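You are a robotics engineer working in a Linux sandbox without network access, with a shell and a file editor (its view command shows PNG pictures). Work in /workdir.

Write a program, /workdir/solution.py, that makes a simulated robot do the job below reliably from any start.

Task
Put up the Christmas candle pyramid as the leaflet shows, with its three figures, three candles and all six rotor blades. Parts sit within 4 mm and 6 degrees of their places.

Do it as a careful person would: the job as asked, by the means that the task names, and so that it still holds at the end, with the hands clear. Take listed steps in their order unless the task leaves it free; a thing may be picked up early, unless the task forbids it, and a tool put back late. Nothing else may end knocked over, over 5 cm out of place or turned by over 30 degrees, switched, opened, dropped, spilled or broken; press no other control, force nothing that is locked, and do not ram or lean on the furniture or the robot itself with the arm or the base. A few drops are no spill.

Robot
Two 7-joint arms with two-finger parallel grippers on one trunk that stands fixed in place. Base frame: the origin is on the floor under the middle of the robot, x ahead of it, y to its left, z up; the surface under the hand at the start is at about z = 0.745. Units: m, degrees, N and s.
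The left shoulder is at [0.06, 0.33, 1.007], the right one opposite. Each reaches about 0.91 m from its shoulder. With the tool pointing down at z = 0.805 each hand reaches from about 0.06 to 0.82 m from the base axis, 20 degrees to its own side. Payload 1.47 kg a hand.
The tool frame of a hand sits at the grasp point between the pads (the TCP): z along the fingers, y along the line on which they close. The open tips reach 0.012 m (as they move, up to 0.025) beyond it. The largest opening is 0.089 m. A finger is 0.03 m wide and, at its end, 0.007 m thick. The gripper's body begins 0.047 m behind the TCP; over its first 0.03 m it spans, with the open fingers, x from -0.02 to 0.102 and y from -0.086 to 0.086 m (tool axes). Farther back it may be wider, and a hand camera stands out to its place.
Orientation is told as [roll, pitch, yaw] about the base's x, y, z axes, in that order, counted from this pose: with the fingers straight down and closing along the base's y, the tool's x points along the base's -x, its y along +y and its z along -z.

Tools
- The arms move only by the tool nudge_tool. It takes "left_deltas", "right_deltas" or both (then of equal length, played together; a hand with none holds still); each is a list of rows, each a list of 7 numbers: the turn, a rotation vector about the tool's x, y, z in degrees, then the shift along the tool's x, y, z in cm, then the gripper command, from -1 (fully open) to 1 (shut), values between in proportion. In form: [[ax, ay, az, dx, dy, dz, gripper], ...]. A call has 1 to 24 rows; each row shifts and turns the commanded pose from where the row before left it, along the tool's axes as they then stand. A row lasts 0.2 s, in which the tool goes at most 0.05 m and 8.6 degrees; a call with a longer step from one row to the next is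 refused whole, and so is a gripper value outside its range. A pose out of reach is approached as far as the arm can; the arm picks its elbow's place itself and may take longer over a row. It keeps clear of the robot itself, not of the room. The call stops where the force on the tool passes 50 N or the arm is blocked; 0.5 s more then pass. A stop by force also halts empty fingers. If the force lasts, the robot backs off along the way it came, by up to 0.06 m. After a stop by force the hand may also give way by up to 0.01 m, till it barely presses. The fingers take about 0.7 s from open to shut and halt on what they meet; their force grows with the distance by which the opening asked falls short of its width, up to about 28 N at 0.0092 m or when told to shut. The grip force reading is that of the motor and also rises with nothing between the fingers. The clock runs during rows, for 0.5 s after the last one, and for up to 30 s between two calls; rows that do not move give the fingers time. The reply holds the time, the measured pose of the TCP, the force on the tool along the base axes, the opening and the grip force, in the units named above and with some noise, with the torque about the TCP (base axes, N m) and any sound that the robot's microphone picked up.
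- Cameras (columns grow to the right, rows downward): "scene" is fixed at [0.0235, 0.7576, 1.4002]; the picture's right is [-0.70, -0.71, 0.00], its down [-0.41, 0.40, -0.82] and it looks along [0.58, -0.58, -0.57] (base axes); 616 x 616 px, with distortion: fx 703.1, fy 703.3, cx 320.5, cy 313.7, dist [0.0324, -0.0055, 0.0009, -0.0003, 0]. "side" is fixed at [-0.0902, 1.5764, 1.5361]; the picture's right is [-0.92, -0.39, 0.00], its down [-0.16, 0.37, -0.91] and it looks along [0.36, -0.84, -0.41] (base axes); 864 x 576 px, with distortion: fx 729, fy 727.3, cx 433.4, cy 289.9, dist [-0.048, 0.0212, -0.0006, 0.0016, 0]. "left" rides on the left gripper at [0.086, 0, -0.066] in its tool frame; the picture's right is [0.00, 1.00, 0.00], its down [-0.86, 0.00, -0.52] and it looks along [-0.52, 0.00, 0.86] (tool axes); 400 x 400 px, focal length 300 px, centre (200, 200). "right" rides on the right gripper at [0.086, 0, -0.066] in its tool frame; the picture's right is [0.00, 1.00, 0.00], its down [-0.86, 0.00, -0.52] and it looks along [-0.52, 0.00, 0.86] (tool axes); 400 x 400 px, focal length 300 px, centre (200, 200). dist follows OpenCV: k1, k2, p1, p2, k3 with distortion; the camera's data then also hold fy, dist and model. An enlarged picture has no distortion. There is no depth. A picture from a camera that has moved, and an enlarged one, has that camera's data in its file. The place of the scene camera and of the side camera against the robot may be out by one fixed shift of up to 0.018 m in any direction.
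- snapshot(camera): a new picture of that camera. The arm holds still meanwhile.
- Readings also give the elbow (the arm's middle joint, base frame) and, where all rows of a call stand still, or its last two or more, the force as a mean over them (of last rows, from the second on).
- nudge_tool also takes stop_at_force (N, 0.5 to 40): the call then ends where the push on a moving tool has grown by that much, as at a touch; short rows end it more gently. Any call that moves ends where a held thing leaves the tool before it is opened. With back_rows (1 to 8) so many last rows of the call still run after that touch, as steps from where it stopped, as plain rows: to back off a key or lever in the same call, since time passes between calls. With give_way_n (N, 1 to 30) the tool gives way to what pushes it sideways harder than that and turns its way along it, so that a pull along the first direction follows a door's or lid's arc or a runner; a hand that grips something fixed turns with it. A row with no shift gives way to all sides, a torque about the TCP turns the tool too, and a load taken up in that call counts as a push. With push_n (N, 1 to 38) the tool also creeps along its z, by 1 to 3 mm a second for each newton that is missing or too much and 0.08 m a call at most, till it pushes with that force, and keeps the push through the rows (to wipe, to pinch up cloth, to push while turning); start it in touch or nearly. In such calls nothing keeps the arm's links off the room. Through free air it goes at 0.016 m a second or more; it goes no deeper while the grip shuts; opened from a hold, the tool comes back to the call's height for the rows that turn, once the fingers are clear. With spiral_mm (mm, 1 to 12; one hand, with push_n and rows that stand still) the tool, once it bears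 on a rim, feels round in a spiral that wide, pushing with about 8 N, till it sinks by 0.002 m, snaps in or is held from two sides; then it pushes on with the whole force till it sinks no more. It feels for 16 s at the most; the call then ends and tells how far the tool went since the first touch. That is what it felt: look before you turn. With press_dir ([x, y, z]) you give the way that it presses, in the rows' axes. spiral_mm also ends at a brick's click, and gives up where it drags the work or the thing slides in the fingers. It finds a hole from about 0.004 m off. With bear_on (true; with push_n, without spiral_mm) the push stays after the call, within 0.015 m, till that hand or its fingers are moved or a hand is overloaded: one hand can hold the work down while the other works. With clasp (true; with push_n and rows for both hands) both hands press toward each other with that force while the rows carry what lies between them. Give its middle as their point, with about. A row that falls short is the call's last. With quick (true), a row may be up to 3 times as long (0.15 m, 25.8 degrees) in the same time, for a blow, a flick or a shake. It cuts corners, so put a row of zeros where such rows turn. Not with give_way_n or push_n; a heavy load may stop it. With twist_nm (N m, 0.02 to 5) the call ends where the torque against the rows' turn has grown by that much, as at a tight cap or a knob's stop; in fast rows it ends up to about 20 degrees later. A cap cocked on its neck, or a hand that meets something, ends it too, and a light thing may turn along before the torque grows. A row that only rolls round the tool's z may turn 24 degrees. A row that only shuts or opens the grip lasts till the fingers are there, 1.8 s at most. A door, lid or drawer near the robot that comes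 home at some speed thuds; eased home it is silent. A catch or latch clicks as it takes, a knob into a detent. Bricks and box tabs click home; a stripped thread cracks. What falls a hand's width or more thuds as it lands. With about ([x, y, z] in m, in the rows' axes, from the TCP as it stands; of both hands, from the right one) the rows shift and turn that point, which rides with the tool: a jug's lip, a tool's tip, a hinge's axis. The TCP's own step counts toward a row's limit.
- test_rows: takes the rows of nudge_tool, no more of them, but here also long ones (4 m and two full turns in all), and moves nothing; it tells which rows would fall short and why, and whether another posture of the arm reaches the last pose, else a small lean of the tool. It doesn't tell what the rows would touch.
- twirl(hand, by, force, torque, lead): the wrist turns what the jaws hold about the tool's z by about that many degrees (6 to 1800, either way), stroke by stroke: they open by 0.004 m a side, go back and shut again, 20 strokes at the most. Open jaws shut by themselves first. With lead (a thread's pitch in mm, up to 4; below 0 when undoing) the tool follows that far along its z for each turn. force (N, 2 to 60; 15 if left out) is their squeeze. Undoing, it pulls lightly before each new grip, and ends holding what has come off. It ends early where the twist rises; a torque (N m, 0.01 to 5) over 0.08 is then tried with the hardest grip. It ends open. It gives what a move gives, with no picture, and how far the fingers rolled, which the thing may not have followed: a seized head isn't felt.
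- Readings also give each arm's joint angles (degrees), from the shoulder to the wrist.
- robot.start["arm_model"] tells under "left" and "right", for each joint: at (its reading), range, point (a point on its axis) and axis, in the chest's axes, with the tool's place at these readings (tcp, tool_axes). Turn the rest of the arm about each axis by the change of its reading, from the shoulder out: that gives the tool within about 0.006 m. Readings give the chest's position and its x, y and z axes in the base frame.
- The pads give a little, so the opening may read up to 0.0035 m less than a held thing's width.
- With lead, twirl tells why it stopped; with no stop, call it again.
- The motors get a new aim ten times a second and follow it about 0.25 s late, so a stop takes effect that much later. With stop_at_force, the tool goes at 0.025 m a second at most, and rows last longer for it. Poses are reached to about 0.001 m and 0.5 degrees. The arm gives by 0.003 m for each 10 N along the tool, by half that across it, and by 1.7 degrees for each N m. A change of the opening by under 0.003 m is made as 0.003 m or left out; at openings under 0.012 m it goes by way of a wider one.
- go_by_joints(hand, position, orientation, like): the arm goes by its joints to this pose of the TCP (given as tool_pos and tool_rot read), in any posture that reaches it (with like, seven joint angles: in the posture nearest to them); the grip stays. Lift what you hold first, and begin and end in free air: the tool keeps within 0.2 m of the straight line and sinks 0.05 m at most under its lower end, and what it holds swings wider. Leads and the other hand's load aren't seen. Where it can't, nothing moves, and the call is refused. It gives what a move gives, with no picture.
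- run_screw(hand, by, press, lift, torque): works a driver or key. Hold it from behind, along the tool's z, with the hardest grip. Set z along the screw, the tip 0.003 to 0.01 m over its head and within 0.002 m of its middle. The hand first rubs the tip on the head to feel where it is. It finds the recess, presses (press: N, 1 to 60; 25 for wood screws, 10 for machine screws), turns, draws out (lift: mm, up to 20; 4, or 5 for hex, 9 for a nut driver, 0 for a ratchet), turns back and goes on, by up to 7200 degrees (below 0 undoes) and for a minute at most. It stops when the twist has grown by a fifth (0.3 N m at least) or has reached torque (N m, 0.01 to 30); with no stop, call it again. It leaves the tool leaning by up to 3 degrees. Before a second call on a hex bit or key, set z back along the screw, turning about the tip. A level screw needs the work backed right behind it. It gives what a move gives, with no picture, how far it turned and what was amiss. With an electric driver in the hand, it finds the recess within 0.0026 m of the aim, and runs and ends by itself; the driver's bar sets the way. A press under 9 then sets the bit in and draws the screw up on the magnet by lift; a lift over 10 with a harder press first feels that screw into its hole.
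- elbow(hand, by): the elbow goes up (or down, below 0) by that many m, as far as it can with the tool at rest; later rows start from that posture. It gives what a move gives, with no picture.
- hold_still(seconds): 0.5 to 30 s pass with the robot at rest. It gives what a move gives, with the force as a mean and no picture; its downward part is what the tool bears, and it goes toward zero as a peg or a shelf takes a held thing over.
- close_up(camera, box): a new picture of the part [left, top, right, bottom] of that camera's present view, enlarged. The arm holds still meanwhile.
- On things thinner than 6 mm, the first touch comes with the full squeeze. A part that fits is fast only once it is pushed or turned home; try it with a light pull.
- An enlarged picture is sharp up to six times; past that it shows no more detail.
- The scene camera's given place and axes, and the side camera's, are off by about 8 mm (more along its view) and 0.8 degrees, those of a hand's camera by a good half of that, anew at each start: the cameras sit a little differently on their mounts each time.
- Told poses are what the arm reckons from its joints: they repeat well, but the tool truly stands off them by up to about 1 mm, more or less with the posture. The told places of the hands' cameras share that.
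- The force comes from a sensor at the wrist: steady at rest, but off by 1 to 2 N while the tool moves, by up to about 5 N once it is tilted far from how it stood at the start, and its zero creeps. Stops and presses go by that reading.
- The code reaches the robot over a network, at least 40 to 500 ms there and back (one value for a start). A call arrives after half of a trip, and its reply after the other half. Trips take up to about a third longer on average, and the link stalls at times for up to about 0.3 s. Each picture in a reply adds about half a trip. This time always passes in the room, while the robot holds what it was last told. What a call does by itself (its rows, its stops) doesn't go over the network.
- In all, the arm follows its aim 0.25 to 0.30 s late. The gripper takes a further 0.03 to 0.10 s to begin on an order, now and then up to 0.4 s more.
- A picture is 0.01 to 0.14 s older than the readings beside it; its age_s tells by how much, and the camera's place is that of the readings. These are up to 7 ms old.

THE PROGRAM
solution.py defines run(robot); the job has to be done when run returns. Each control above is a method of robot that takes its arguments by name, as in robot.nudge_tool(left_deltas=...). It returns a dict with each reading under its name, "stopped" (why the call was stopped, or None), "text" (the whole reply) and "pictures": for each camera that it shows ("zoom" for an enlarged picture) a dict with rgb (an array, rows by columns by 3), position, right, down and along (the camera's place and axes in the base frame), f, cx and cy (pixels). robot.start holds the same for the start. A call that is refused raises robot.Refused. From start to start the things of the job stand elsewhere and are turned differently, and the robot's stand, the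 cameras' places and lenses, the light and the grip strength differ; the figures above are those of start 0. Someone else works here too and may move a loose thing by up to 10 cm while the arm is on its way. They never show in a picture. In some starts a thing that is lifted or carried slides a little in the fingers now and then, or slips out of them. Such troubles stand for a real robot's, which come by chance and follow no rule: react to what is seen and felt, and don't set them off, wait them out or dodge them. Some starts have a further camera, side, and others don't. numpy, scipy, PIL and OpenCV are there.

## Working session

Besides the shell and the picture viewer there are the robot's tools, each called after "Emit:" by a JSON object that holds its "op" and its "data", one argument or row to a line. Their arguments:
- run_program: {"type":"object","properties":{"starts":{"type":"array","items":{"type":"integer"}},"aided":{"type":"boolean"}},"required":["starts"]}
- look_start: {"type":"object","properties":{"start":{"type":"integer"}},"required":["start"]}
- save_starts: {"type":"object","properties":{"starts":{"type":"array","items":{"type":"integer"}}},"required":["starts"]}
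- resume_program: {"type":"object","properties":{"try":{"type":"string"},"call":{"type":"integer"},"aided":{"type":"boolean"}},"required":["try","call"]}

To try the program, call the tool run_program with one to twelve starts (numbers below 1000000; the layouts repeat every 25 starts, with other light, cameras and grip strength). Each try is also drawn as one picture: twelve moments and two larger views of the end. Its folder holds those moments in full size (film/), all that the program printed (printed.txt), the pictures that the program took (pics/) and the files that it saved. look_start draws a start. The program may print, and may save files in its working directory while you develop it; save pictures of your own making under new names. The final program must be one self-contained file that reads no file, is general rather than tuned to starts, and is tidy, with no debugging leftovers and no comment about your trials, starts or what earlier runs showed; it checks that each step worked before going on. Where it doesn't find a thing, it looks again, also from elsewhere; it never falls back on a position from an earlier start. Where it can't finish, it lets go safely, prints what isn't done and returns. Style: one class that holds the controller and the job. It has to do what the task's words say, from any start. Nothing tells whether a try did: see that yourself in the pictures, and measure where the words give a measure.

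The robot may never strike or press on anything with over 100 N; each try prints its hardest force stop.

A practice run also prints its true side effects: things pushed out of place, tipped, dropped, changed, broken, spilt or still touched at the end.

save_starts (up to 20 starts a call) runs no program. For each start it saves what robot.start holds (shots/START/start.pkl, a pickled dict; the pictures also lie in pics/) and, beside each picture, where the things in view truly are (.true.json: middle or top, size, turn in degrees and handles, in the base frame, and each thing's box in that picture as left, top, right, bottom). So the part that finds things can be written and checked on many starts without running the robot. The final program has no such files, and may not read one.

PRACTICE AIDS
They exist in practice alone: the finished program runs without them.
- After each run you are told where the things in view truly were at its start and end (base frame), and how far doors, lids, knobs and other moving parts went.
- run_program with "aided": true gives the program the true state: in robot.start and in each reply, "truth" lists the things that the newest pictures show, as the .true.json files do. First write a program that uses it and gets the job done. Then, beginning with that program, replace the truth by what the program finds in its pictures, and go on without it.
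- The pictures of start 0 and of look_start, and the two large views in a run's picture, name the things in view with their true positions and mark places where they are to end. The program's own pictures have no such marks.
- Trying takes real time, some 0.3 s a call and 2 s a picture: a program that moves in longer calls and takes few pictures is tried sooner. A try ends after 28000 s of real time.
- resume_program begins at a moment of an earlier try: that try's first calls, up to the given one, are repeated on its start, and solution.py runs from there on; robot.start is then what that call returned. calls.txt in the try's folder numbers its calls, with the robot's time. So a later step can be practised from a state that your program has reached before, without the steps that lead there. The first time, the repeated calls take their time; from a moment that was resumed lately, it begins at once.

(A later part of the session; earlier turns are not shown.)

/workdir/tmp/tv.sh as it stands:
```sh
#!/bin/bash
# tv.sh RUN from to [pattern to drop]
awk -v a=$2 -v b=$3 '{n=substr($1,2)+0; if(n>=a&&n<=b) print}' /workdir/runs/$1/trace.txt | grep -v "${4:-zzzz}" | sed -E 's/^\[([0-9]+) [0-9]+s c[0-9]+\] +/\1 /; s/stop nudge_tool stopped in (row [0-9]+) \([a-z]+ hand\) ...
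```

```bash
cd /workdir; W=190 tmp/tv.sh 027_start57 690 850 'detect\|appraise'
```

```text
694 fit#356 blade p [148] sup 0.92 by [ 1.1 -1.8 -0.2] [1.3 0.2 0.3] -> 683.2 -289.9 766.9 -2.1 3.8 -89.7
696 fit#357 blade p [148, 149] sup 0.86 by [-0.2 -0.2 0.4] [ 0. -0.6 -0.4] -> 683.3 -290.1 767.2 -1.5 3.8 -90.0
702 dF [-0.2 0.4 -0.6]
702 lifted gap 0.0091 F [-3.4 0. 0.5]
705 fit#358 hub p [150] sup 0.42 by [ 0.7 -0.7 0.7] [ 1.7 -0.5 -0.4] -> 703.1 7.8 889.8 -1.0 0.1 162.7
705 fit#359 hub p [150] sup 0.18 by [ 0.5 -0.2 -0.6] [ 0.7 0.1 -3.9] -> 702.9 8.0 888.5 0.2 0.1 179.3
705 fit#360 hub p [150] sup 0.21 by [ 0.3 -0.6 0.4] [-0.3 -0.7 2. ] -> 703.2 7.5 889.5 1.5 0.7 -154.9
705 fit#361 hub p [150] sup 0.68 by [ 0.5 -1.1 1.1] [1. 0.7 0.1] -> 703.0 7.8 890.2 -0.3 0.3 -136.7
705 fit#362 hub p [150] sup 0.21 by [ 0.4 -0.7 0.2] [-1.6 1.2 -0.3] -> 702.7 7.6 889.3 0.5 -1.8 -117.1
705 fit#363 hub p [150] sup 0.21 by [ 1.3 -1.6 0. ] [ 0.3 2.2 -2.4] -> 702.9 7.8 889.1 -1.4 0.2 -99.2
705 fit#364 hub p [150] sup 0.42 by [ 0.9 -1.6 1.1] [0.3 0.7 0.3] -> 702.9 8.0 890.2 0.2 0.6 -76.5
705 fit#365 hub p [150] sup 0.42 by [ 1.2 -1.9 0.7] [ 0.9 -0.4 -0.4] -> 703.1 7.8 889.8 -1.0 0.1 162.7
705 fit#366 hub p [150] sup 0.16 by [ 1.4 -0.6 -0.2] [-0.9 1.1 -1.6] -> 702.4 8.2 888.9 0.8 -1.1 -178.5
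705 fit#367 hub p [150] sup 0.22 by [ 1.2 -1. 0.4] [-0.6 -1.7 2. ] -> 703.2 7.8 889.5 1.3 1.3 -154.8
705 fit#368 hub p [150] sup 0.68 by [ 1.8 -1.3 1.1] [ 0.5 -0. 0.1] -> 703.0 7.8 890.1 -0.3 0.3 -136.7
705 fit#369 hub p [150] sup 0.22 by [ 1.9 -0.6 0. ] [-0.9 0.6 -2.2] -> 702.7 7.8 889.1 -0.1 -1.1 -119.1
705 fit#370 hub p [150] sup 0.21 by [ 2.4 -1.2 0.1] [ 0.4 1.9 -1.6] -> 702.7 7.5 889.2 -2.0 0.1 -98.5
705 fit#371 hub p [150] sup 0.42 by [ 1.6 -0.6 1.1] [ 0.7 -0.1 0.3] -> 702.9 8.0 890.2 0.3 0.7 -76.5
706 fit#372 blade p [151] sup 0.42 by [1.1 0.4 0. ] [ 0.6 -2.3 -0.7] -> 673.2 -53.6 949.5 3.1 -0.6 -77.6
706 fit#373 blade p [151] sup 0.72 by [ 2.2 0.6 -4.3] [ 4.9 -1.5 0.3] -> 673.4 -53.5 948.6 3.3 3.7 -76.5
706 SLID?
716 fit#374 finger p [152] sup 0.65 by [ 1.6 0.2 -1.9] [ 0. 0. -0.] -> 1.5 0.6 -1.8 0.0 0.0 -0.0
716 fit#375 blade p [151, 152] sup 0.72 by [ 2.1 0.1 -1.7] [-1.2 -1.8 0.2] -> 673.5 -54.3 946.5 2.2 -2.3 -76.7
716 fit#376 blade p [151, 152] sup 0.68 by [ 1.5 3.5 -10.1] [11.1 0.9 0.7] -> 673.4 -53.9 946.3 2.4 -3.7 -76.6
716 fit#377 blade p [151, 152] sup 0.73 by [ 3.1 -4.8 6.6] [-14.7 -5. -0.1] -> 673.4 -54.3 946.5 2.2 -2.2 -76.6
716 fit#378 blade p [151, 152] sup 0.40 by [1. 3.8 0.5] [-1.8 -1.6 0.7] -> 675.3 -62.3 946.6 2.3 -32.8 -77.4
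716 fit#379 blade p [151, 152] sup 0.25 by [ 3.7 -5.5 2.1] [-3.6 -2.5 0.1] -> 672.2 -50.1 955.6 2.6 25.2 -75.5
716 MEASURED 2 0.5 1.9 -2.9 1.5 -1.5 0.3
716 SETBACK in place : the blade can't be set in with this grip
716 PUTDOWN blade
719 touch row 4 [[-3.6, -0.1, 1.7]]
719 letgo gap 0.0091 F [-3.6 -0.1 1.7]
721 SPIN -30 right cost 2.1 az14 lean30
728 fit#380 hub p [153] sup 0.74 by [-0.8 0.7 -0.2] [-0.4 -0. 0.1] -> 702.2 8.4 889.9 0.0 0.1 -136.6
730 fit#381 hub p [153, 154] sup 0.77 by [ 0.1 -0.2 -0.9] [ 0.2 -0.6 -0.4] -> 702.6 8.2 889.0 0.2 0.7 -137.0
736 letgo gap 0.0156 F [ 1. 1.9 -0.8]
738 spun 702.3 7.2 889.2 0.6 0.7 -166.8
738 TAKE blade 683.5 -289.8 774.9 -1.3 3.8 -89.9 right cost 3.9 w9 s4 az91 lean49 
745 fit#382 blade p [155] sup 0.57 by [ 0.2 -2.2 -0.9] [ 3.7 -2.5 0.3] -> 683.3 -292.1 776.9 1.2 7.5 -89.3
747 fit#383 blade p [155, 156] sup 0.45 by [ 0.1 0.6 -0.8] [2.4 0.3 1.4] -> 682.4 -291.7 778.1 1.0 9.9 -87.9
751 letgo gap 0.0 F [-2.8 -0.1 4.4]
753 SETBACK in take : the fingers did not close on the blade
753 TAKE blade 748.0 -166.2 766.5 -2.5 3.5 -89.7 right cost 4.0 w9 s4 az93 lean49 
758 fit#384 blade p [157] sup 0.85 by [ 1.1 -1.6 0.9] [-0.8 -0.3 -0.5] -> 749.5 -167.8 766.7 -2.2 2.7 -90.1
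760 fit#385 blade p [157, 158] sup 0.79 by [ 0.3 -0.4 -1.2] [-0.9 -0.6 0.1] -> 749.8 -168.3 764.7 -1.6 1.8 -90.0
766 dF [-0.2 0.3 -0.6]
766 lifted gap 0.0087 F [-3.6 0. 0.4]
769 fit#386 hub p [159] sup 0.41 by [1.8 0.3 0.6] [ 0.8 0.4 -0.2] -> 702.4 8.1 889.9 0.3 -0.2 133.0
769 fit#387 hub p [159] sup 0.20 by [1.1 0.5 0.1] [ 0.8 0.2 -3.3] -> 702.2 8.0 889.3 -0.0 0.1 149.9
769 fit#388 hub p [159] sup 0.22 by [ 0.5 1. -0.6] [ 0.2 -0.9 2.6] -> 702.6 8.2 888.6 0.4 1.5 175.9
769 fit#389 hub p [159] sup 0.67 by [0.8 0.6 1. ] [0.6 1.2 0.1] -> 702.7 8.0 890.2 -0.2 -0.4 -166.6
769 fit#390 hub p [159] sup 0.19 by [-0.5 0.6 0.4] [ 1.1 -1.9 3.3] -> 703.0 8.5 889.6 0.8 2.8 -143.5
769 fit#391 hub p [159] sup 0.18 by [-0.3 0.4 -0.3] [-0.2 -0.1 3.2] -> 702.9 8.3 888.9 0.8 0.6 -123.5
769 fit#392 hub p [159] sup 0.43 by [-0.6 -0.1 1.1] [-0.6 0.5 0.4] -> 702.5 8.0 890.3 0.3 -0.1 -106.3
769 fit#393 hub p [159] sup 0.41 by [ 0.9 -1.2 0.7] [-0.1 0.4 -0.2] -> 702.4 8.1 889.8 0.3 -0.2 133.0
769 fit#394 hub p [159] sup 0.20 by [ 0.7 -1.2 -0.1] [ 0.4 -0.1 -3.2] -> 702.2 8.1 889.0 -0.4 -0.0 150.1
769 fit#395 hub p [159] sup 0.23 by [ 0.8 -0.5 -0.7] [-0.8 -1.4 2.6] -> 702.6 8.3 888.4 0.6 1.4 175.9
769 fit#396 hub p [159] sup 0.67 by [ 1.6 -1. 1. ] [0.1 0.4 0.1] -> 702.6 8.0 890.1 -0.2 -0.4 -166.6
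769 fit#397 hub p [159] sup 0.18 by [0.9 1.3 0. ] [ 1.5 -1.8 2.5] -> 702.7 10.6 889.1 -0.2 2.3 -144.3
769 fit#398 hub p [159] sup 0.18 by [1.2 0.3 0. ] [-1.7 -1.2 2.8] -> 702.8 8.1 889.1 2.0 -0.7 -124.0
769 fit#399 hub p [159] sup 0.43 by [ 1.2 -0.2 1.1] [-0.3 -0.3 0.4] -> 702.5 8.0 890.2 0.4 -0.2 -106.3
770 fit#400 blade p [160] sup 0.80 by [ 1.7 -0.2 -0. ] [-0.4 -1.7 0.4] -> 731.0 -56.7 949.7 2.7 0.1 -106.6
770 fit#401 blade p [160] sup 0.84 by [1.7 0.1 5.5] [-4.4 0.5 0.4] -> 730.8 -56.7 951.7 1.9 -4.4 -106.5
772 fit#402 hub p [159, 161] sup 0.69 by [-0.3 -0.2 -1.2] [ 0.2 -0.2 -0.3] -> 702.5 7.9 888.9 -0.4 -0.1 -167.0
774 fit#403 blade p [162] sup 0.78 by [ 1.5 -0.4 -0.2] [-0.3 -1.3 0.4] -> 697.0 -9.1 920.4 -0.7 0.4 -107.1
774 fit#404 blade p [162] sup 0.89 by [ 1.5 -0.9 3.6] [-2.8 0.3 0.7] -> 696.7 -9.7 921.8 -1.5 -2.5 -106.8
774 SLID?
774 fit#405 hub p [159, 161, 162] sup 0.71 by [-0.1 0. -0. ] [ 0. -0.2 0.1] -> 702.4 8.0 888.9 -0.4 0.1 -166.8
775 insert az74 lean45 seat 697.2 -9.4 902.8 -0.2 0.4 -106.8 from 0.0 -0.3 15.0 0.2 -0.1 -0.2 F [-3.1 -0.1 0.5]
777 touch row 19 [[-2.8, 0.0, 1.6]]
778 inserted True 0.0 0.5 -2.2 0.4 0.4 -0.3 F [-3.2 0.1 6.3]
778 pecks [[0.2, -0.6, -1.4], [0.0, 0.5, -2.2]]
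778 letgo gap 0.0087 F [-3.2 0.1 6.3]
781 fit#406 hub p [163] sup 0.63 by [-1.2 -5.5 0.7] [ 6.8 -1. -0.5] -> 700.8 4.9 889.8 -5.8 -4.2 132.8
781 fit#407 hub p [163] sup 0.15 by [ 0.1 -2.5 0.2] [-1.2 2. 0.7] -> 701.1 4.7 889.1 1.5 -1.2 153.9
781 fit#408 hub p [163] sup 0.17 by [ 0.5 0.3 -0.1] [-0.3 -1.1 4.3] -> 703.1 7.9 888.8 -0.2 1.2 177.5
781 fit#409 hub p [163] sup 0.74 by [-2.2 -5.6 0.6] [ 6.1 -2. -0.4] -> 701.0 4.9 889.7 -5.9 3.4 -167.4
781 fit#410 hub p [163] sup 0.17 by [ 0.8 -2. -0.5] [-2.1 0.6 -0.5] -> 703.2 5.4 888.4 1.0 -1.6 -147.3
781 fit#411 hub p [163] sup 0.12 by [-0.7 -1.4 -0.4] [ 1.4 -0.8 -2.4] -> 702.3 7.8 888.5 -0.6 1.7 -129.3
781 fit#412 hub p [163] sup 0.64 by [-2.8 -6.9 1.5] [ 6.8 -2.6 -0.3] -> 700.9 4.8 890.6 0.1 7.3 -107.1
781 fit#413 hub p [163] sup 0.62 by [ 3.7 -6. 0.7] [ 5.8 4. -0.3] -> 700.8 4.9 889.9 -6.0 -4.0 132.8
781 fit#414 hub p [163] sup 0.15 by [-0.1 -1.1 -0.3] [2. 0.4 1.5] -> 698.7 7.3 888.9 -6.6 1.6 154.5
781 fit#415 hub p [163] sup 0.15 by [-0.3 -0.7 -0.3] [ 0.7 -2.1 0.7] -> 700.0 6.3 888.8 -5.9 4.9 173.7
781 fit#416 hub p [163] sup 0.74 by [ 0.6 -1.6 0.7] [ 1.2 -0.3 -0.4] -> 701.0 4.9 889.9 -6.0 3.4 -167.4
781 fit#417 hub p [163] sup 0.17 by [-1.1 -1.6 -0.4] [-0.2 -2.3 -3. ] -> 701.2 4.0 888.7 -3.6 4.7 -149.8
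781 fit#418 hub p [163] sup 0.15 by [-2.4 -1. -0.1] [ 1. -1.8 -2.8] -> 700.8 5.2 889.1 -4.2 4.8 -129.7
781 fit#419 hub p [163] sup 0.65 by [-4.9 -2.5 1.6] [ 2.9 -6. -0.5] -> 700.9 4.8 890.8 -0.1 7.4 -107.0
781 fit#420 blade p [163] sup 0.76 by [-0. -0.2 0.4] [ 1. -0.3 -0. ] -> 695.2 -14.1 902.8 -0.0 12.0 -107.3
781 VERIFIED blade True
781 TAKE blade 682.4 -291.7 778.1 1.0 9.9 -87.9 right cost 4.4 w9 s4 az-87 lean45 
789 fit#421 blade p [164] sup 0.59 by [-0.8 3. -0.5] [0. 3.9 1.8] -> 680.5 -288.8 777.7 -3.0 10.1 -86.8
791 fit#422 blade p [164, 165] sup 0.41 by [ 0.5 -0. 0.2] [ 0.7 0.4 -0.5] -> 681.5 -288.9 778.5 -3.3 10.8 -87.4
791 LOSE blade
791 SETBACK in take : the blade is not where it was
791 SEARCH ['blade'] 1
803 fit#423 blade tray p [166, 167, 168] sup 0.90 by [ 1.1 -0.8 -0.2] [-0. -0.1 -0.2] -> 651.8 -274.5 745.1 0.1 -0.2 -0.2
803 racks []
803 ENTER [('blade', 0.22, 674, -288, 778, 34)] 
803 TAKE blade 674.1 -288.3 778.2 -29.5 17.3 -85.6 right cost 7.9 w13 s4 az82 lean2 STOP 520.2 34.4 758.4 -32.0 10.0 45.0
807 fit#424 blade p [169] sup 0.79 by [ 1. -0.1 0.2] [-0.4 2. 0.2] -> 675.4 -288.3 778.3 -31.6 17.1 -86.0
807 fit#425 blade p [169] sup 0.78 by [-0.1 0.3 0. ] [-1.5 0.8 0.3] -> 675.3 -287.8 775.5 -32.5 15.7 -86.0
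809 fit#426 blade p [169, 170] sup 0.79 by [ 0.1 -0.7 0.1] [0.8 0.2 0.1] -> 675.3 -288.7 776.2 -32.6 16.5 -86.0
809 fit#427 blade p [169, 170] sup 0.79 by [-0. 0.1 0. ] [-0.4 0.1 0. ] -> 675.3 -288.5 775.4 -32.7 16.1 -86.0
809 fit#428 blade p [169, 170] sup 0.78 by [ 0. -0.1 0.4] [ 0.3 -0. -0. ] -> 675.3 -288.6 776.0 -32.7 16.4 -86.0
809 fit#429 blade p [169, 170] sup 0.71 by [ 0. -0.2 0.6] [ 0.5 -0.4 -0.1] -> 681.0 -290.8 784.8 147.7 16.6 -85.9
815 dF [ 0.1 -0.1 -0.5]
815 lifted gap 0.0097 F [-0.2 0.5 -0.7]
815 PUTDOWN blade
821 touch row 6 [[-0.2, 0.5, -0.3]]
821 letgo gap 0.0091 F [-0.2 0.5 -0.3]
823 TAKE blade 520.4 34.2 767.8 -32.1 9.9 44.8 right cost 2.9 w9 s4 az1 lean39 
826 fit#430 blade p [171] sup 0.28 by [-3.6 3.2 -0.7] [-0.4 1. 2. ] -> 518.1 36.3 767.8 -31.6 10.9 46.9
826 LOSE blade
826 SETBACK in take : the blade is not where it was
826 SEARCH ['blade'] 1
836 fit#431 frame tray p [172, 173, 174] sup 0.87 by [0.1 0.7 0.6] [ 0. -0.1 -0. ] -> 651.1 276.2 745.5 -0.0 0.0 -0.0
836 fit#432 blade tray p [172, 173, 174] sup 0.91 by [-1.2 -0.6 -0. ] [-0. -0. -0.2] -> 650.6 -275.0 745.1 0.1 -0.2 -0.4
836 racks []
836 ENTER [('blade', 0.36, 514, 40, 756, 33)] 
836 TAKE blade 513.7 40.4 756.1 -32.3 7.6 39.3 right cost 3.4 w9 s4 az-3 lean40 
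840 fit#433 blade p [175] sup 0.89 by [-0.6 0. 0. ] [-1.4 -0.2 -0.1] -> 513.1 40.5 756.7 -33.5 8.3 39.0
842 fit#434 blade p [175, 176] sup 0.89 by [ 0.6 -0. -0.4] [ 0.3 0.2 -0.1] -> 513.7 40.6 756.3 -33.2 8.3 39.0
842 fit#435 blade p [175, 176] sup 0.89 by [ 0. -0. -0.] [ 0. -0. 0.] -> 513.7 40.5 756.2 -33.2 8.3 39.0
842 fit#436 blade p [175, 176] sup 0.80 by [ 0.2 -0. -0.3] [-0.2 -0.1 0. ] -> 511.3 45.7 764.6 146.6 8.3 39.0
848 dF [-0.4 -0.1 -0.1]
848 lifted gap 0.0091 F [ 0.4 1.8 -1.2]
```

```bash
cd /workdir; cat src/d_grip.py src/c_arm.py; cat tmp/fake.py; ls runs/027_start66/*.pkl | tr '\n' ' '
```

```text
# ---------------------------------------------------------------- grips and seats

ORDER = (("turntable",), FIGURES, ("candle",), ("pillar",), ("shaft",), ("yoke",), ("hub",), ("blade",))


def seating(holder, places, depth, free=None):
    """What takes a part, its places there, and the heights above them at which it enters and is free (mm)."""
    return Record(holder=holder, places=places, depth=depth * MM, free=(free or depth) * MM)


SEATS = {"turntable": seating("plinth", around(0, 18, 1), 9),
         **dict.fromkeys(FIGURES, seating("turntable", around(32, 3, 3), 8)),
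         "candle": seating("plinth", around(77, 18, 3), 13), "pillar": seating("plinth", around(66, 6, 3, 60), 10),
         "shaft": seating("turntable", around(0, 14, 1), 20), "yoke": seating("plinth", around(0, 123, 1, 60), 10, 33),
         "hub": seating("shaft", around(0, 112.2, 1), 11), "blade": seating("hub", around(18, 14, 6), 11)}
# How far each holder may be from where it was last seen (mm along, and degrees about, x, y and z).
PLAY = {"plinth": (2, 2, 1.5, 0.3, 0.3, 1), "turntable": (2, 2, 1.5, 0.5, 0.5, 5), "shaft": (2, 2, 1.5, 1, 1, 1),
        "hub": (2, 2, 1.5, 3, 3, 5)}
LYING = {**dict.fromkeys(FIGURES, turn("y", 94)), **dict.fromkeys(RODS, turn("y", 90)), "blade": turn("y", 10) @ turn("x", -32)}
# A blade that is let go like this, standing on its tip, falls over onto its right side.
ON_TIP = [turn("y", slope) for slope in (55, 70)]
ON_BACK = turn("y", 6) @ turn("x", 148)
DROOP = turn("y", 4)
KEYED = ("yoke", "blade")
TIP = tip_depth(0.014)
PADS = shift(0, 0, TIP - 0.01)
BACK_OFF = shift(0, 0, -0.045)
LIFT = 0.03
SLACK = 4 * MM


def rod_grips(low, high, width, exact=True):
    """Grips across a round part, with the pads on its band from low to high (mm); inexact ones only move it aside."""
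    band, grips = np.linspace(low, high, 30)[:, None] * MM * UP, []
    pitches = range(-135, 136, 15) if exact else (*range(-135, -44, 15), *range(45, 136, 15))
    for pitch, depth, aside in product(pitches, (3.5, 5.5, 9, 14), (-12.5, -6.5, 0, 6.5, 12.5) if exact else (-9, 0, 9)):
        pose = shift(*band.mean(0)) @ leaning(0, pitch) @ shift(aside * MM, 0, depth * MM - TIP)
        local = apply(inverse(pose), band) / MM
        inset = np.minimum(14.6 - np.abs(local[:, 0]), TIP / MM - 1 - local[:, 2])
        if inset.max() > (2.4 if high - low < 5 else 1.9):
            cost = 2 / min(inset.max(), 7) + 3 / (4 + (high - low) * np.mean(inset > 0)) + 0.01 * abs(aside)
            grips.append(Record(pose=pose, width=width * MM, cost=cost + min(((pitch - 25) / 65) ** 2, 2), exact=exact))
    return grips


def bar_grips(first, last, height, width, places, floors, roll=0):
    """Grips with the pads' lower corners on the sides of a bar that runs along x (mm).

    A rolled grip holds the bar by its edges, which is good enough only for moving it aside.
    """
    face = MM * np.array(list(product(np.arange(first, last), [0], np.arange(0.5, height))))
    rolled = shift(0, 0, height / 2 * MM) @ turn("x", roll) @ shift(0, 0, -height / 2 * MM)
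    across, grips = np.abs(rolled[1, 1:3]) @ [width, height] * MM, []
    for azimuth, pitch, x, z in product((0, 180), (-25, -15, 5, 15, 25, 35, 45, 55), places, floors):
        pose = shift(x * MM, 0, z * MM) @ leaning(azimuth, pitch) @ shift(np.sign(pitch) * 16 * MM, 0, -TIP)
        local = apply(inverse(pose), face)
        area = np.sum((np.abs(local[:, 0]) < 14.6 * MM) & (local[:, 2] < TIP - MM))
        if area > 30:
            grips.append(Record(pose=rolled @ pose, width=across, exact=not roll,
                                cost=60 / area + ((pitch - 30) / 60) ** 2 + bool(roll)))
    return grips


def usable(kind, grips):
    """The grips in which only the pads touch the part."""
    part = [Record(shape=SHAPES[kind], pose=np.eye(4))]
    balls = carried(np.array([grip.pose for grip in grips]), whole_hand(grips[0].width + 3 * MM))
    return [grip for grip, gap in zip(grips, clearance(balls, part, table=False)) if gap > 1.1 * MM]


GRIPS = {kind: [grip for grips in sorts for grip in usable(kind, grips)] for kind, sorts in {
    "turntable": [rod_grips(17, 33, 22)], "fir": [rod_grips(15.5, 17.5, 26.9), rod_grips(28, 30, 24)],
    "snowman": [rod_grips(17, 25, 24), rod_grips(37, 47.5, 20)], "candle": [rod_grips(28, 50, 14), rod_grips(3, 22, 14, False)],
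    "pillar": [rod_grips(97, 117, 14), rod_grips(10, 30, 14, False), rod_grips(55, 75, 14, False)],
    "shaft": [rod_grips(89, 111, 10), rod_grips(4, 26, 10, False), rod_grips(45, 67, 10, False)], "hub": [rod_grips(29.5, 37.5, 15.8)],
    "yoke": [bar_grips(15, 55, 8, 15.6, (22, 28, 34, 40, 46), (1.5,))],
    "blade": [bar_grips(-4, 23, 10.3, 8.8, range(-4, 23, 3), (-2, 1.5, 4)),
              *[bar_grips(-4, 23, 10.3, 8.8, (-4, 2, 8, 14, 20), (-1, 2), roll)
                for roll in (-30, 30, 60, 180, 210, 240)]]}.items()}


def spins(kind):
    """Turns about a part's own axis after which it looks, or serves, the same."""
    return np.array(around(0, 0, {"blade": 1, "yoke": 3}.get(kind, 24)))


def levelled(kind, pose):
    """The pose; that of a round part is spun about its axis until its y is level."""
    return pose @ turn("z", heading(pose[2, :2])) if kind not in KEYED and abs(pose[2, 2]) < 0.95 else pose


def tilt(pose):
    return angle_between(pose[:3, 2], UP)


def twist(a, b):
    """The turn from one pose to another, as a rotation vector in the first one's axes."""
    return Rotation.from_matrix(a[:3, :3].T @ b[..., :3, :3]).as_rotvec()


def squeeze(gaps):
    """A cost for passing things this closely; infinite where it would mean touching them."""
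    return np.where(gaps > MM, 1.5 * np.exp(-np.maximum(gaps - MM, 0) / (3 * MM)), np.inf)


# ---------------------------------------------------------------- arms and hands

TOOL_DOWN = np.diag([-1.0, 1.0, -1.0, 1.0])
WIDEST = 88.8 * MM
NARROW = 6 * MM
CAMERA = shift(0.086, 0, -0.066) @ turn("y", -31.1) @ turn("z", 90)
FINGER = body([prism(rounded(box(-14.66, 14.66, -38.3, -1), [2.83] * 4), 0.09, 2.5, "black"),
               prism(rounded(box(-16.08, 16.08, -39.73, 0), [0, 0, 3.68, 3.68]), 2, 7, "black"),
               prism(rounded(box(-8, 8, -50, -6.52), [0, 0, 7.9, 7.9]), 6, 14, "black")])
FINGER_POINTS = thinned(np.vstack([FINGER.edges[:, 0], thinned(FINGER.skin, 6 * MM)]), 3 * MM)
# Balls (x, y, z, radius in mm, tool axes) round the gripper's body, its rear box and its camera.
HAND_BALLS = MM * np.array(
    [(x, y, -54, 9) for x in (-14, 23) for y in range(-40, 41, 16)]
    + [(4, y, -72, 27) for y in (-25, 0, 25)] + [(2, y, -100, 35) for y in (-17, 17)]
    + [(0, y, -130, 38) for y in (-10, 10)] + [(0, 0, -165, 45), (0, 0, -205, 48), (0, 0, -250, 50)]
    + [(-43, y, z, 17) for y in (-7, 7) for z in (-91, -108)]
    + [(92, 0, -81, 22), (70, 0, -100, 10), (52, 0, -112, 12)])


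def tip_depth(gap):
    """How far the fingertips reach beyond the TCP at this opening."""
    return np.sqrt(0.055 ** 2 - (gap / 2 - 0.009) ** 2) - 0.0299


def finger_poses(gap):
    return [turn("z", side) @ shift(0, -gap / 2, tip_depth(gap)) @ turn("x", 90) for side in (0, 180)]


def hand_balls(gap):
    """Balls round the hand without its fingers."""
    root = np.array([0, gap / 2 + 0.011, tip_depth(gap) - 0.045, 0.011])
    knuckle = np.array([0, 0.049 + 0.43 * gap * (1.15 - 2.2 * gap), -0.044 - 3.0 * gap ** 2, 0.009])
    links = np.linspace(root, knuckle, 4)
    return np.vstack([HAND_BALLS, links, links * [1, -1, 1, 1]])


def hand_bodies(tool, gap):
    """The fingers and the rest of a hand, as (shape, pose) bodies that hide things."""
    balls = hand_balls(gap)
    rest = Record(distance=lambda p: np.min(norm(p[:, None] - balls[:, :3]) - balls[:, 3], 1), middle=-0.15 * UP, radius=0.16)
    return [(FINGER, tool @ pose) for pose in finger_poses(gap)] + [(rest, tool)]


def whole_hand(gap):
    """Dots on the fingers, and balls with a margin round the rest of the hand."""
    return np.vstack([dots(apply(pose, FINGER_POINTS)) for pose in finger_poses(gap)] + [hand_balls(gap) + [0, 0, 0, 2 * MM]])


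def hand_sketch(gap):
    """A few dots on the fingertips and a few balls on the body: the parts that mostly are in the way."""
    corners = MM * np.array([(x, y, z) for x, y in ((-15, -1.1), (0, 0), (15, -1.1)) for z in (0.1, 7)])
    balls = hand_balls(gap) + [0, 0, 0, 2 * MM]
    return np.vstack([dots(apply(pose, corners)) for pose in finger_poses(gap)]
                     + [balls[balls[:, 3] > 16 * MM], balls[-8::4], balls[-5::4]])


def leaning(azimuth, pitch):
    """The tool pointing down and, by pitch, toward azimuth, which is also the camera's side."""
    return turn("z", azimuth) @ turn("y", -pitch) @ turn("x", 180)


def arm_chain(start, hand):
    model = start["arm_model"][hand]
    chest, tool = shift(*start["chest position"]), shift(*model["tcp"])
    chest[:3, :3], tool[:3, :3] = np.transpose(start["chest axes"]), np.transpose(model["tool_axes"])
    limits = np.radians(model["range"]) + np.radians([6, -6])
    limits[1, 0], limits[3] = np.radians(-60), np.radians([38, 165])
    return Record(rest=np.radians(model["at"]), low=limits[:, 0], high=limits[:, 1], tool=chest @ tool,
                  points=apply(chest, np.array(model["point"])), axes=unit(np.array(model["axis"])) @ chest[:3, :3].T)


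def forward(arm, joints):
    """Tool poses, and the joints' places and axes, for rows of joint angles."""
    frame = np.tile(np.eye(4), (len(joints), 1, 1))
    places, axes = [], []
    for point, axis, angles in zip(arm.points, arm.axes, (joints - arm.rest).T[..., None, None]):
        places.append(frame[:, :3, :3] @ point + frame[:, :3, 3])
        axes.append(frame[:, :3, :3] @ axis)
        cross = np.cross(np.eye(3), axis)
        frame[:, :3, :3] = frame[:, :3, :3] @ (np.eye(3) + np.sin(angles) * cross + (1 - np.cos(angles)) * cross @ cross)
        frame[:, :3, 3] = places[-1] - frame[:, :3, :3] @ point
    return frame @ arm.tool, np.stack(places, 1), np.stack(axes, 1)


def first_guess(arm, poses):
    """Elbow-up joint angles that point the arm at the poses and turn the hand their way."""
    joints = np.tile(np.radians([0, 15, 0, 105, 0, 50, 0]), (len(poses), 1))
    wrists = poses[:, :3, 3] - 0.25 * poses[:, :3, 2]
    joints[:, 0] = np.radians(heading(wrists - arm.points[0])) * arm.axes[0, 2]
    tools, _, axes = forward(arm, joints)
    change = np.swapaxes(tools[:, :3, :3], 1, 2) @ poses[:, :3, :3]
    twist = np.arctan2(change[:, 1, 0] - change[:, 0, 1], change[:, 0, 0] + change[:, 1, 1])
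    joints[:, 6] = twist * np.sum(axes[:, 6] * tools[:, :3, 2], 1)
    return joints


def solve(arm, poses, seeds=None):
    """Joint angles for the poses, and how awkward each posture is (infinite where none is found)."""
    poses = np.reshape(poses, (-1, 4, 4))
    joints = first_guess(arm, poses) if seeds is None else np.array(np.broadcast_to(seeds, (len(poses), 7)))
    strain, freedom = np.full(len(poses), np.inf), np.array([1, 1, 0.35, 1, 1, 1, 1])
    live = np.flatnonzero(norm(poses[:, :3, 3] - 0.247 * poses[:, :3, 2] - arm.points[0]) < 0.72)
    for damping in np.geomspace(3e-3, 1e-5, 24):
        if not len(live):
            break
        tools, places, axes = forward(arm, joints[live])
        twist = Rotation.from_matrix(poses[live, :3, :3] @ np.swapaxes(tools[:, :3, :3], 1, 2)).as_rotvec()
        error = np.hstack([poses[live, :3, 3] - tools[:, :3, 3], 0.25 * twist])
        slopes = np.dstack([np.cross(axes, tools[:, None, :3, 3] - places), 0.25 * axes]) * freedom[:, None]
        square = np.swapaxes(slopes, 1, 2) @ slopes
        there = norm(error) < 0.3 * MM
        room = np.minimum(joints[live] - arm.low, arm.high - joints[live])[there]
        strain[live[there]] = (np.sum(np.exp(-room / 0.15), 1) + 0.25 * np.sum(joints[live[there]][:, [2, 4]] ** 2, 1)
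                               + 0.01 / np.sqrt(np.linalg.eigvalsh(square[there])[:, 0] + 1e-6))
        step = (slopes @ np.linalg.solve(square + damping * np.eye(6), error[..., None]))[~there, :, 0] * freedom
        live = live[~there]
        step *= 0.5 / np.maximum(np.abs(step).max(1, keepdims=True), 0.5)
        joints[live] = np.clip(joints[live] + step, arm.low, arm.high)
    return joints, strain


def link_balls(arm, joints):
    """Balls round the forearm and upper arm, for rows of joint angles."""
    _, places, axes = forward(arm, joints)
    shoulder, elbow, wrist = places[:, 0], places[:, 3], places[:, 4]
    back = axes[:, 4] * np.sign(np.sum(axes[:, 4] * (elbow - wrist), 1))[:, None]
    middles = [wrist + back * gone for gone in np.linspace(0, 0.3, 6)]
    middles += [elbow + (shoulder - elbow) * share for share in (0, 0.25, 0.5)]
    return np.pad(np.stack(middles, 1), ((0, 0), (0, 0), (0, 1)), constant_values=0.065)


def carried(poses, balls):
    """Balls given in a frame, at each of that frame's poses."""
    middles = apply(poses, balls[..., :3])
    return np.concatenate([middles, np.broadcast_to(balls[..., 3:], middles.shape[:-1] + (1,))], -1)


def dots(points, radius=0.0):
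    return np.pad(points, ((0, 0), (0, 1)), constant_values=radius)


def clearance(balls, things, horizon=0.03, table=True):
    """For each row of balls, the least gap to the table and to the things, up to horizon."""
    gaps = np.minimum(balls[..., 2] - balls[..., 3] - (TABLE if table else -np.inf), horizon)
    low = (balls[..., :3] - balls[..., 3:]).reshape(-1, 3).min(0, initial=np.inf)
    high = (balls[..., :3] + balls[..., 3:]).reshape(-1, 3).max(0, initial=-np.inf)
    for thing in things:
        middle, extent = apply(thing.pose, thing.shape.middle), np.abs(thing.pose[:3, :3]) @ thing.shape.half + horizon
        if np.any((middle + extent < low) | (middle - extent > high)):
            continue
        near = norm(balls[..., :3] - middle) - balls[..., 3] - thing.shape.radius < gaps
        local = apply(inverse(thing.pose), balls[near][:, :3])
        rough = norm(np.maximum(np.abs(local - thing.shape.middle) - thing.shape.half, 0)) - balls[near][:, 3]
        close = rough < gaps[near]
        rough[close] = thing.shape.distance(local[close]) - balls[near][close, 3]
        gaps[near] = np.minimum(gaps[near], rough)
    return gaps.min(-1)


def mount_error(sights):
    """The displacement of the fingers as a hand camera sees them, and how well it is confirmed."""
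    error, _ = max((fit(sights, shift(0, 0, depth * MM), (3, 3, 5, 0.5, 0.5, 0.5), CAMERA)
                    for depth in (0, -6, 6, -12, 12)), key=lambda result: result[1])
    error, _ = fit(sights, error, (2, 2, 3, 0.7, 0.7, 0.7), CAMERA)
    return fit(sights, error, (2, 2, 3, 1, 1, 1), CAMERA, search=False)
exec(open('/workdir/tmp/o.py').read())
def desc(T): return f'az{heading(T[:3, 2]):.0f} ln{angle_between(T[:3, 2], -UP):.0f}{"" if T[2, 0] > -.05 else "L"}'
class Fake:
    class Refused(Exception): pass
    def __init__(s,layout):
        s.start=pickle.load(open(f'/workdir/shots/{layout%25}/start.pkl','rb')); s.arms={h:arm_chain(s.start,h) for h in HANDS}
        s.q={h:np.radians(s.start[h+'_joint angles']) for h in HANDS}; s.gap=dict.fromkeys(HANDS,WIDEST); s.n=0; s.talk=False; s.width=None; s.hops=[]
    def pose(s,h): return forward(s.arms[h],s.q[h][None])[0][0]
    def reply(s,stopped=None):
        s.n+=1; d={'stopped':stopped}
        for h in HANDS:
            T=s.pose(h); d|={h+'_tool_pos':T[:3,3],h+'_tool_rot':Rotation.from_matrix((T@TOOL_DOWN)[:3,:3]).as_euler('xyz',degrees=True),h+'_joint angles':np.degrees(s.q[h]),h+'_finger_gap':s.gap[h],h+'_ft_force':[0,0,0]}
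        return d
    def nudge_tool(s,**k):
        h=[h for h in HANDS if h+'_deltas' in k][0]; T=s.pose(h); rows=np.array(k[h+'_deltas'])
        for r in rows: T=T@screw(np.r_[r[3:6]/100,np.radians(r[:3])])
        s.gap[h]=(1-rows[-1,6])/2*WIDEST if rows[-1,6]<1 else s.width
        if np.abs(rows[:,:6]).max()>0:
            arm=s.arms[h]; wide=Record(**{**arm.__dict__,'low':arm.low-0.09,'high':arm.high+0.09}); q,c=solve(wide,T,s.q[h])
            if np.isinf(c[0]): print('   SHORT',h,p6(T).round(),np.degrees(s.q[h]).round()); return s.reply('short')
            s.q[h]=q[0]
        return s.reply()
    def go_by_joints(s,hand,position,orientation,like):
        s.hops.append((hand,s.q[hand],np.radians(like),s.q[HANDS[hand=='left']]))
        if s.talk: print('  hop',s.n+1,hand,np.degrees(s.q[hand]).round(),'->',np.round(like),(np.array(position)*1e3).round())
        s.q[hand]=np.radians(like); return s.reply()
def restore(path,layout):
    d=pickle.load(open(path,'rb')); r=Fake(layout); b=PyramidBuilder(r); r.n=d.pop('calls'); b.__dict__.update(d)
    b.things=[Record(shape=SHAPES[t['kind']],**t) for t in d['things']]
    for t in b.things: t.slack=getattr(t,'slack',SLACK); t.spins=getattr(t,'spins',0); t.presses=getattr(t,'presses',0); t.parent=None if t.parent is None else b.things[t.parent]
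    b.held={h:None if i is None else b.things[i] for h,i in d['held'].items()}
    for h in HANDS:
        r.q[h]=solve(b.arms[h],b.aim[h])[0][0]; r.gap[h]=b.held[h].width if b.held[h] else b.opening[h]
    r.n-=1; b.state=r.reply(); return r,b
runs/027_start66/ck115.pkl runs/027_start66/ck129.pkl runs/027_start66/ck145.pkl runs/027_start66/ck161.pkl runs/027_start66/ck178.pkl runs/027_start66/ck192.pkl runs/027_start66/ck215.pkl runs/027_start66/ck231.pkl runs/027_start66/ck248.pkl runs/027_start66/ck264.pkl runs/027_start66/ck28.pkl runs/027_start66/ck282.pkl runs/027_start66/ck295.pkl runs/027_start66/ck312.pkl runs/027_start66/ck327.pkl runs/027_start66/ck344.pkl runs/027_start66/ck357.pkl runs/027_start66/ck374.pkl runs/027_start66/ck387.pkl runs/027_start66/ck404.pkl runs/027_start66/ck417.pkl runs/027_start66/ck436.pkl runs/027_start66/ck450.pkl runs/027_start66/ck464.pkl runs/027_start66/ck477.pkl runs/027_start66/ck493.pkl runs/027_start66/ck508.pkl runs/027_start66/ck526.pkl runs/027_start66/ck540.pkl runs/027_start66/ck563.pkl runs/027_start66/ck572.pkl runs/027_start66/ck583.pkl runs/027_start66/ck590.pkl runs/027_start66/ck605.pkl runs/027_start66/ck610.pkl runs/027_start66/ck623.pkl runs/027_start66/ck628.pkl runs/027_start66/ck640.pkl runs/027_start66/ck645.pkl runs/027_start66/ck657.pkl runs/027_start66/ck675.pkl runs/027_start66/ck690.pkl runs/027_start66/ck711.pkl runs/027_start66/ck725.pkl runs/027_start66/ck749.pkl runs/027_start66/ck764.pkl runs/027_start66/ck784.pkl runs/027_start66/ck84.pkl runs/027_start66/ck98.pkl runs/027_start66/log.pkl 
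```

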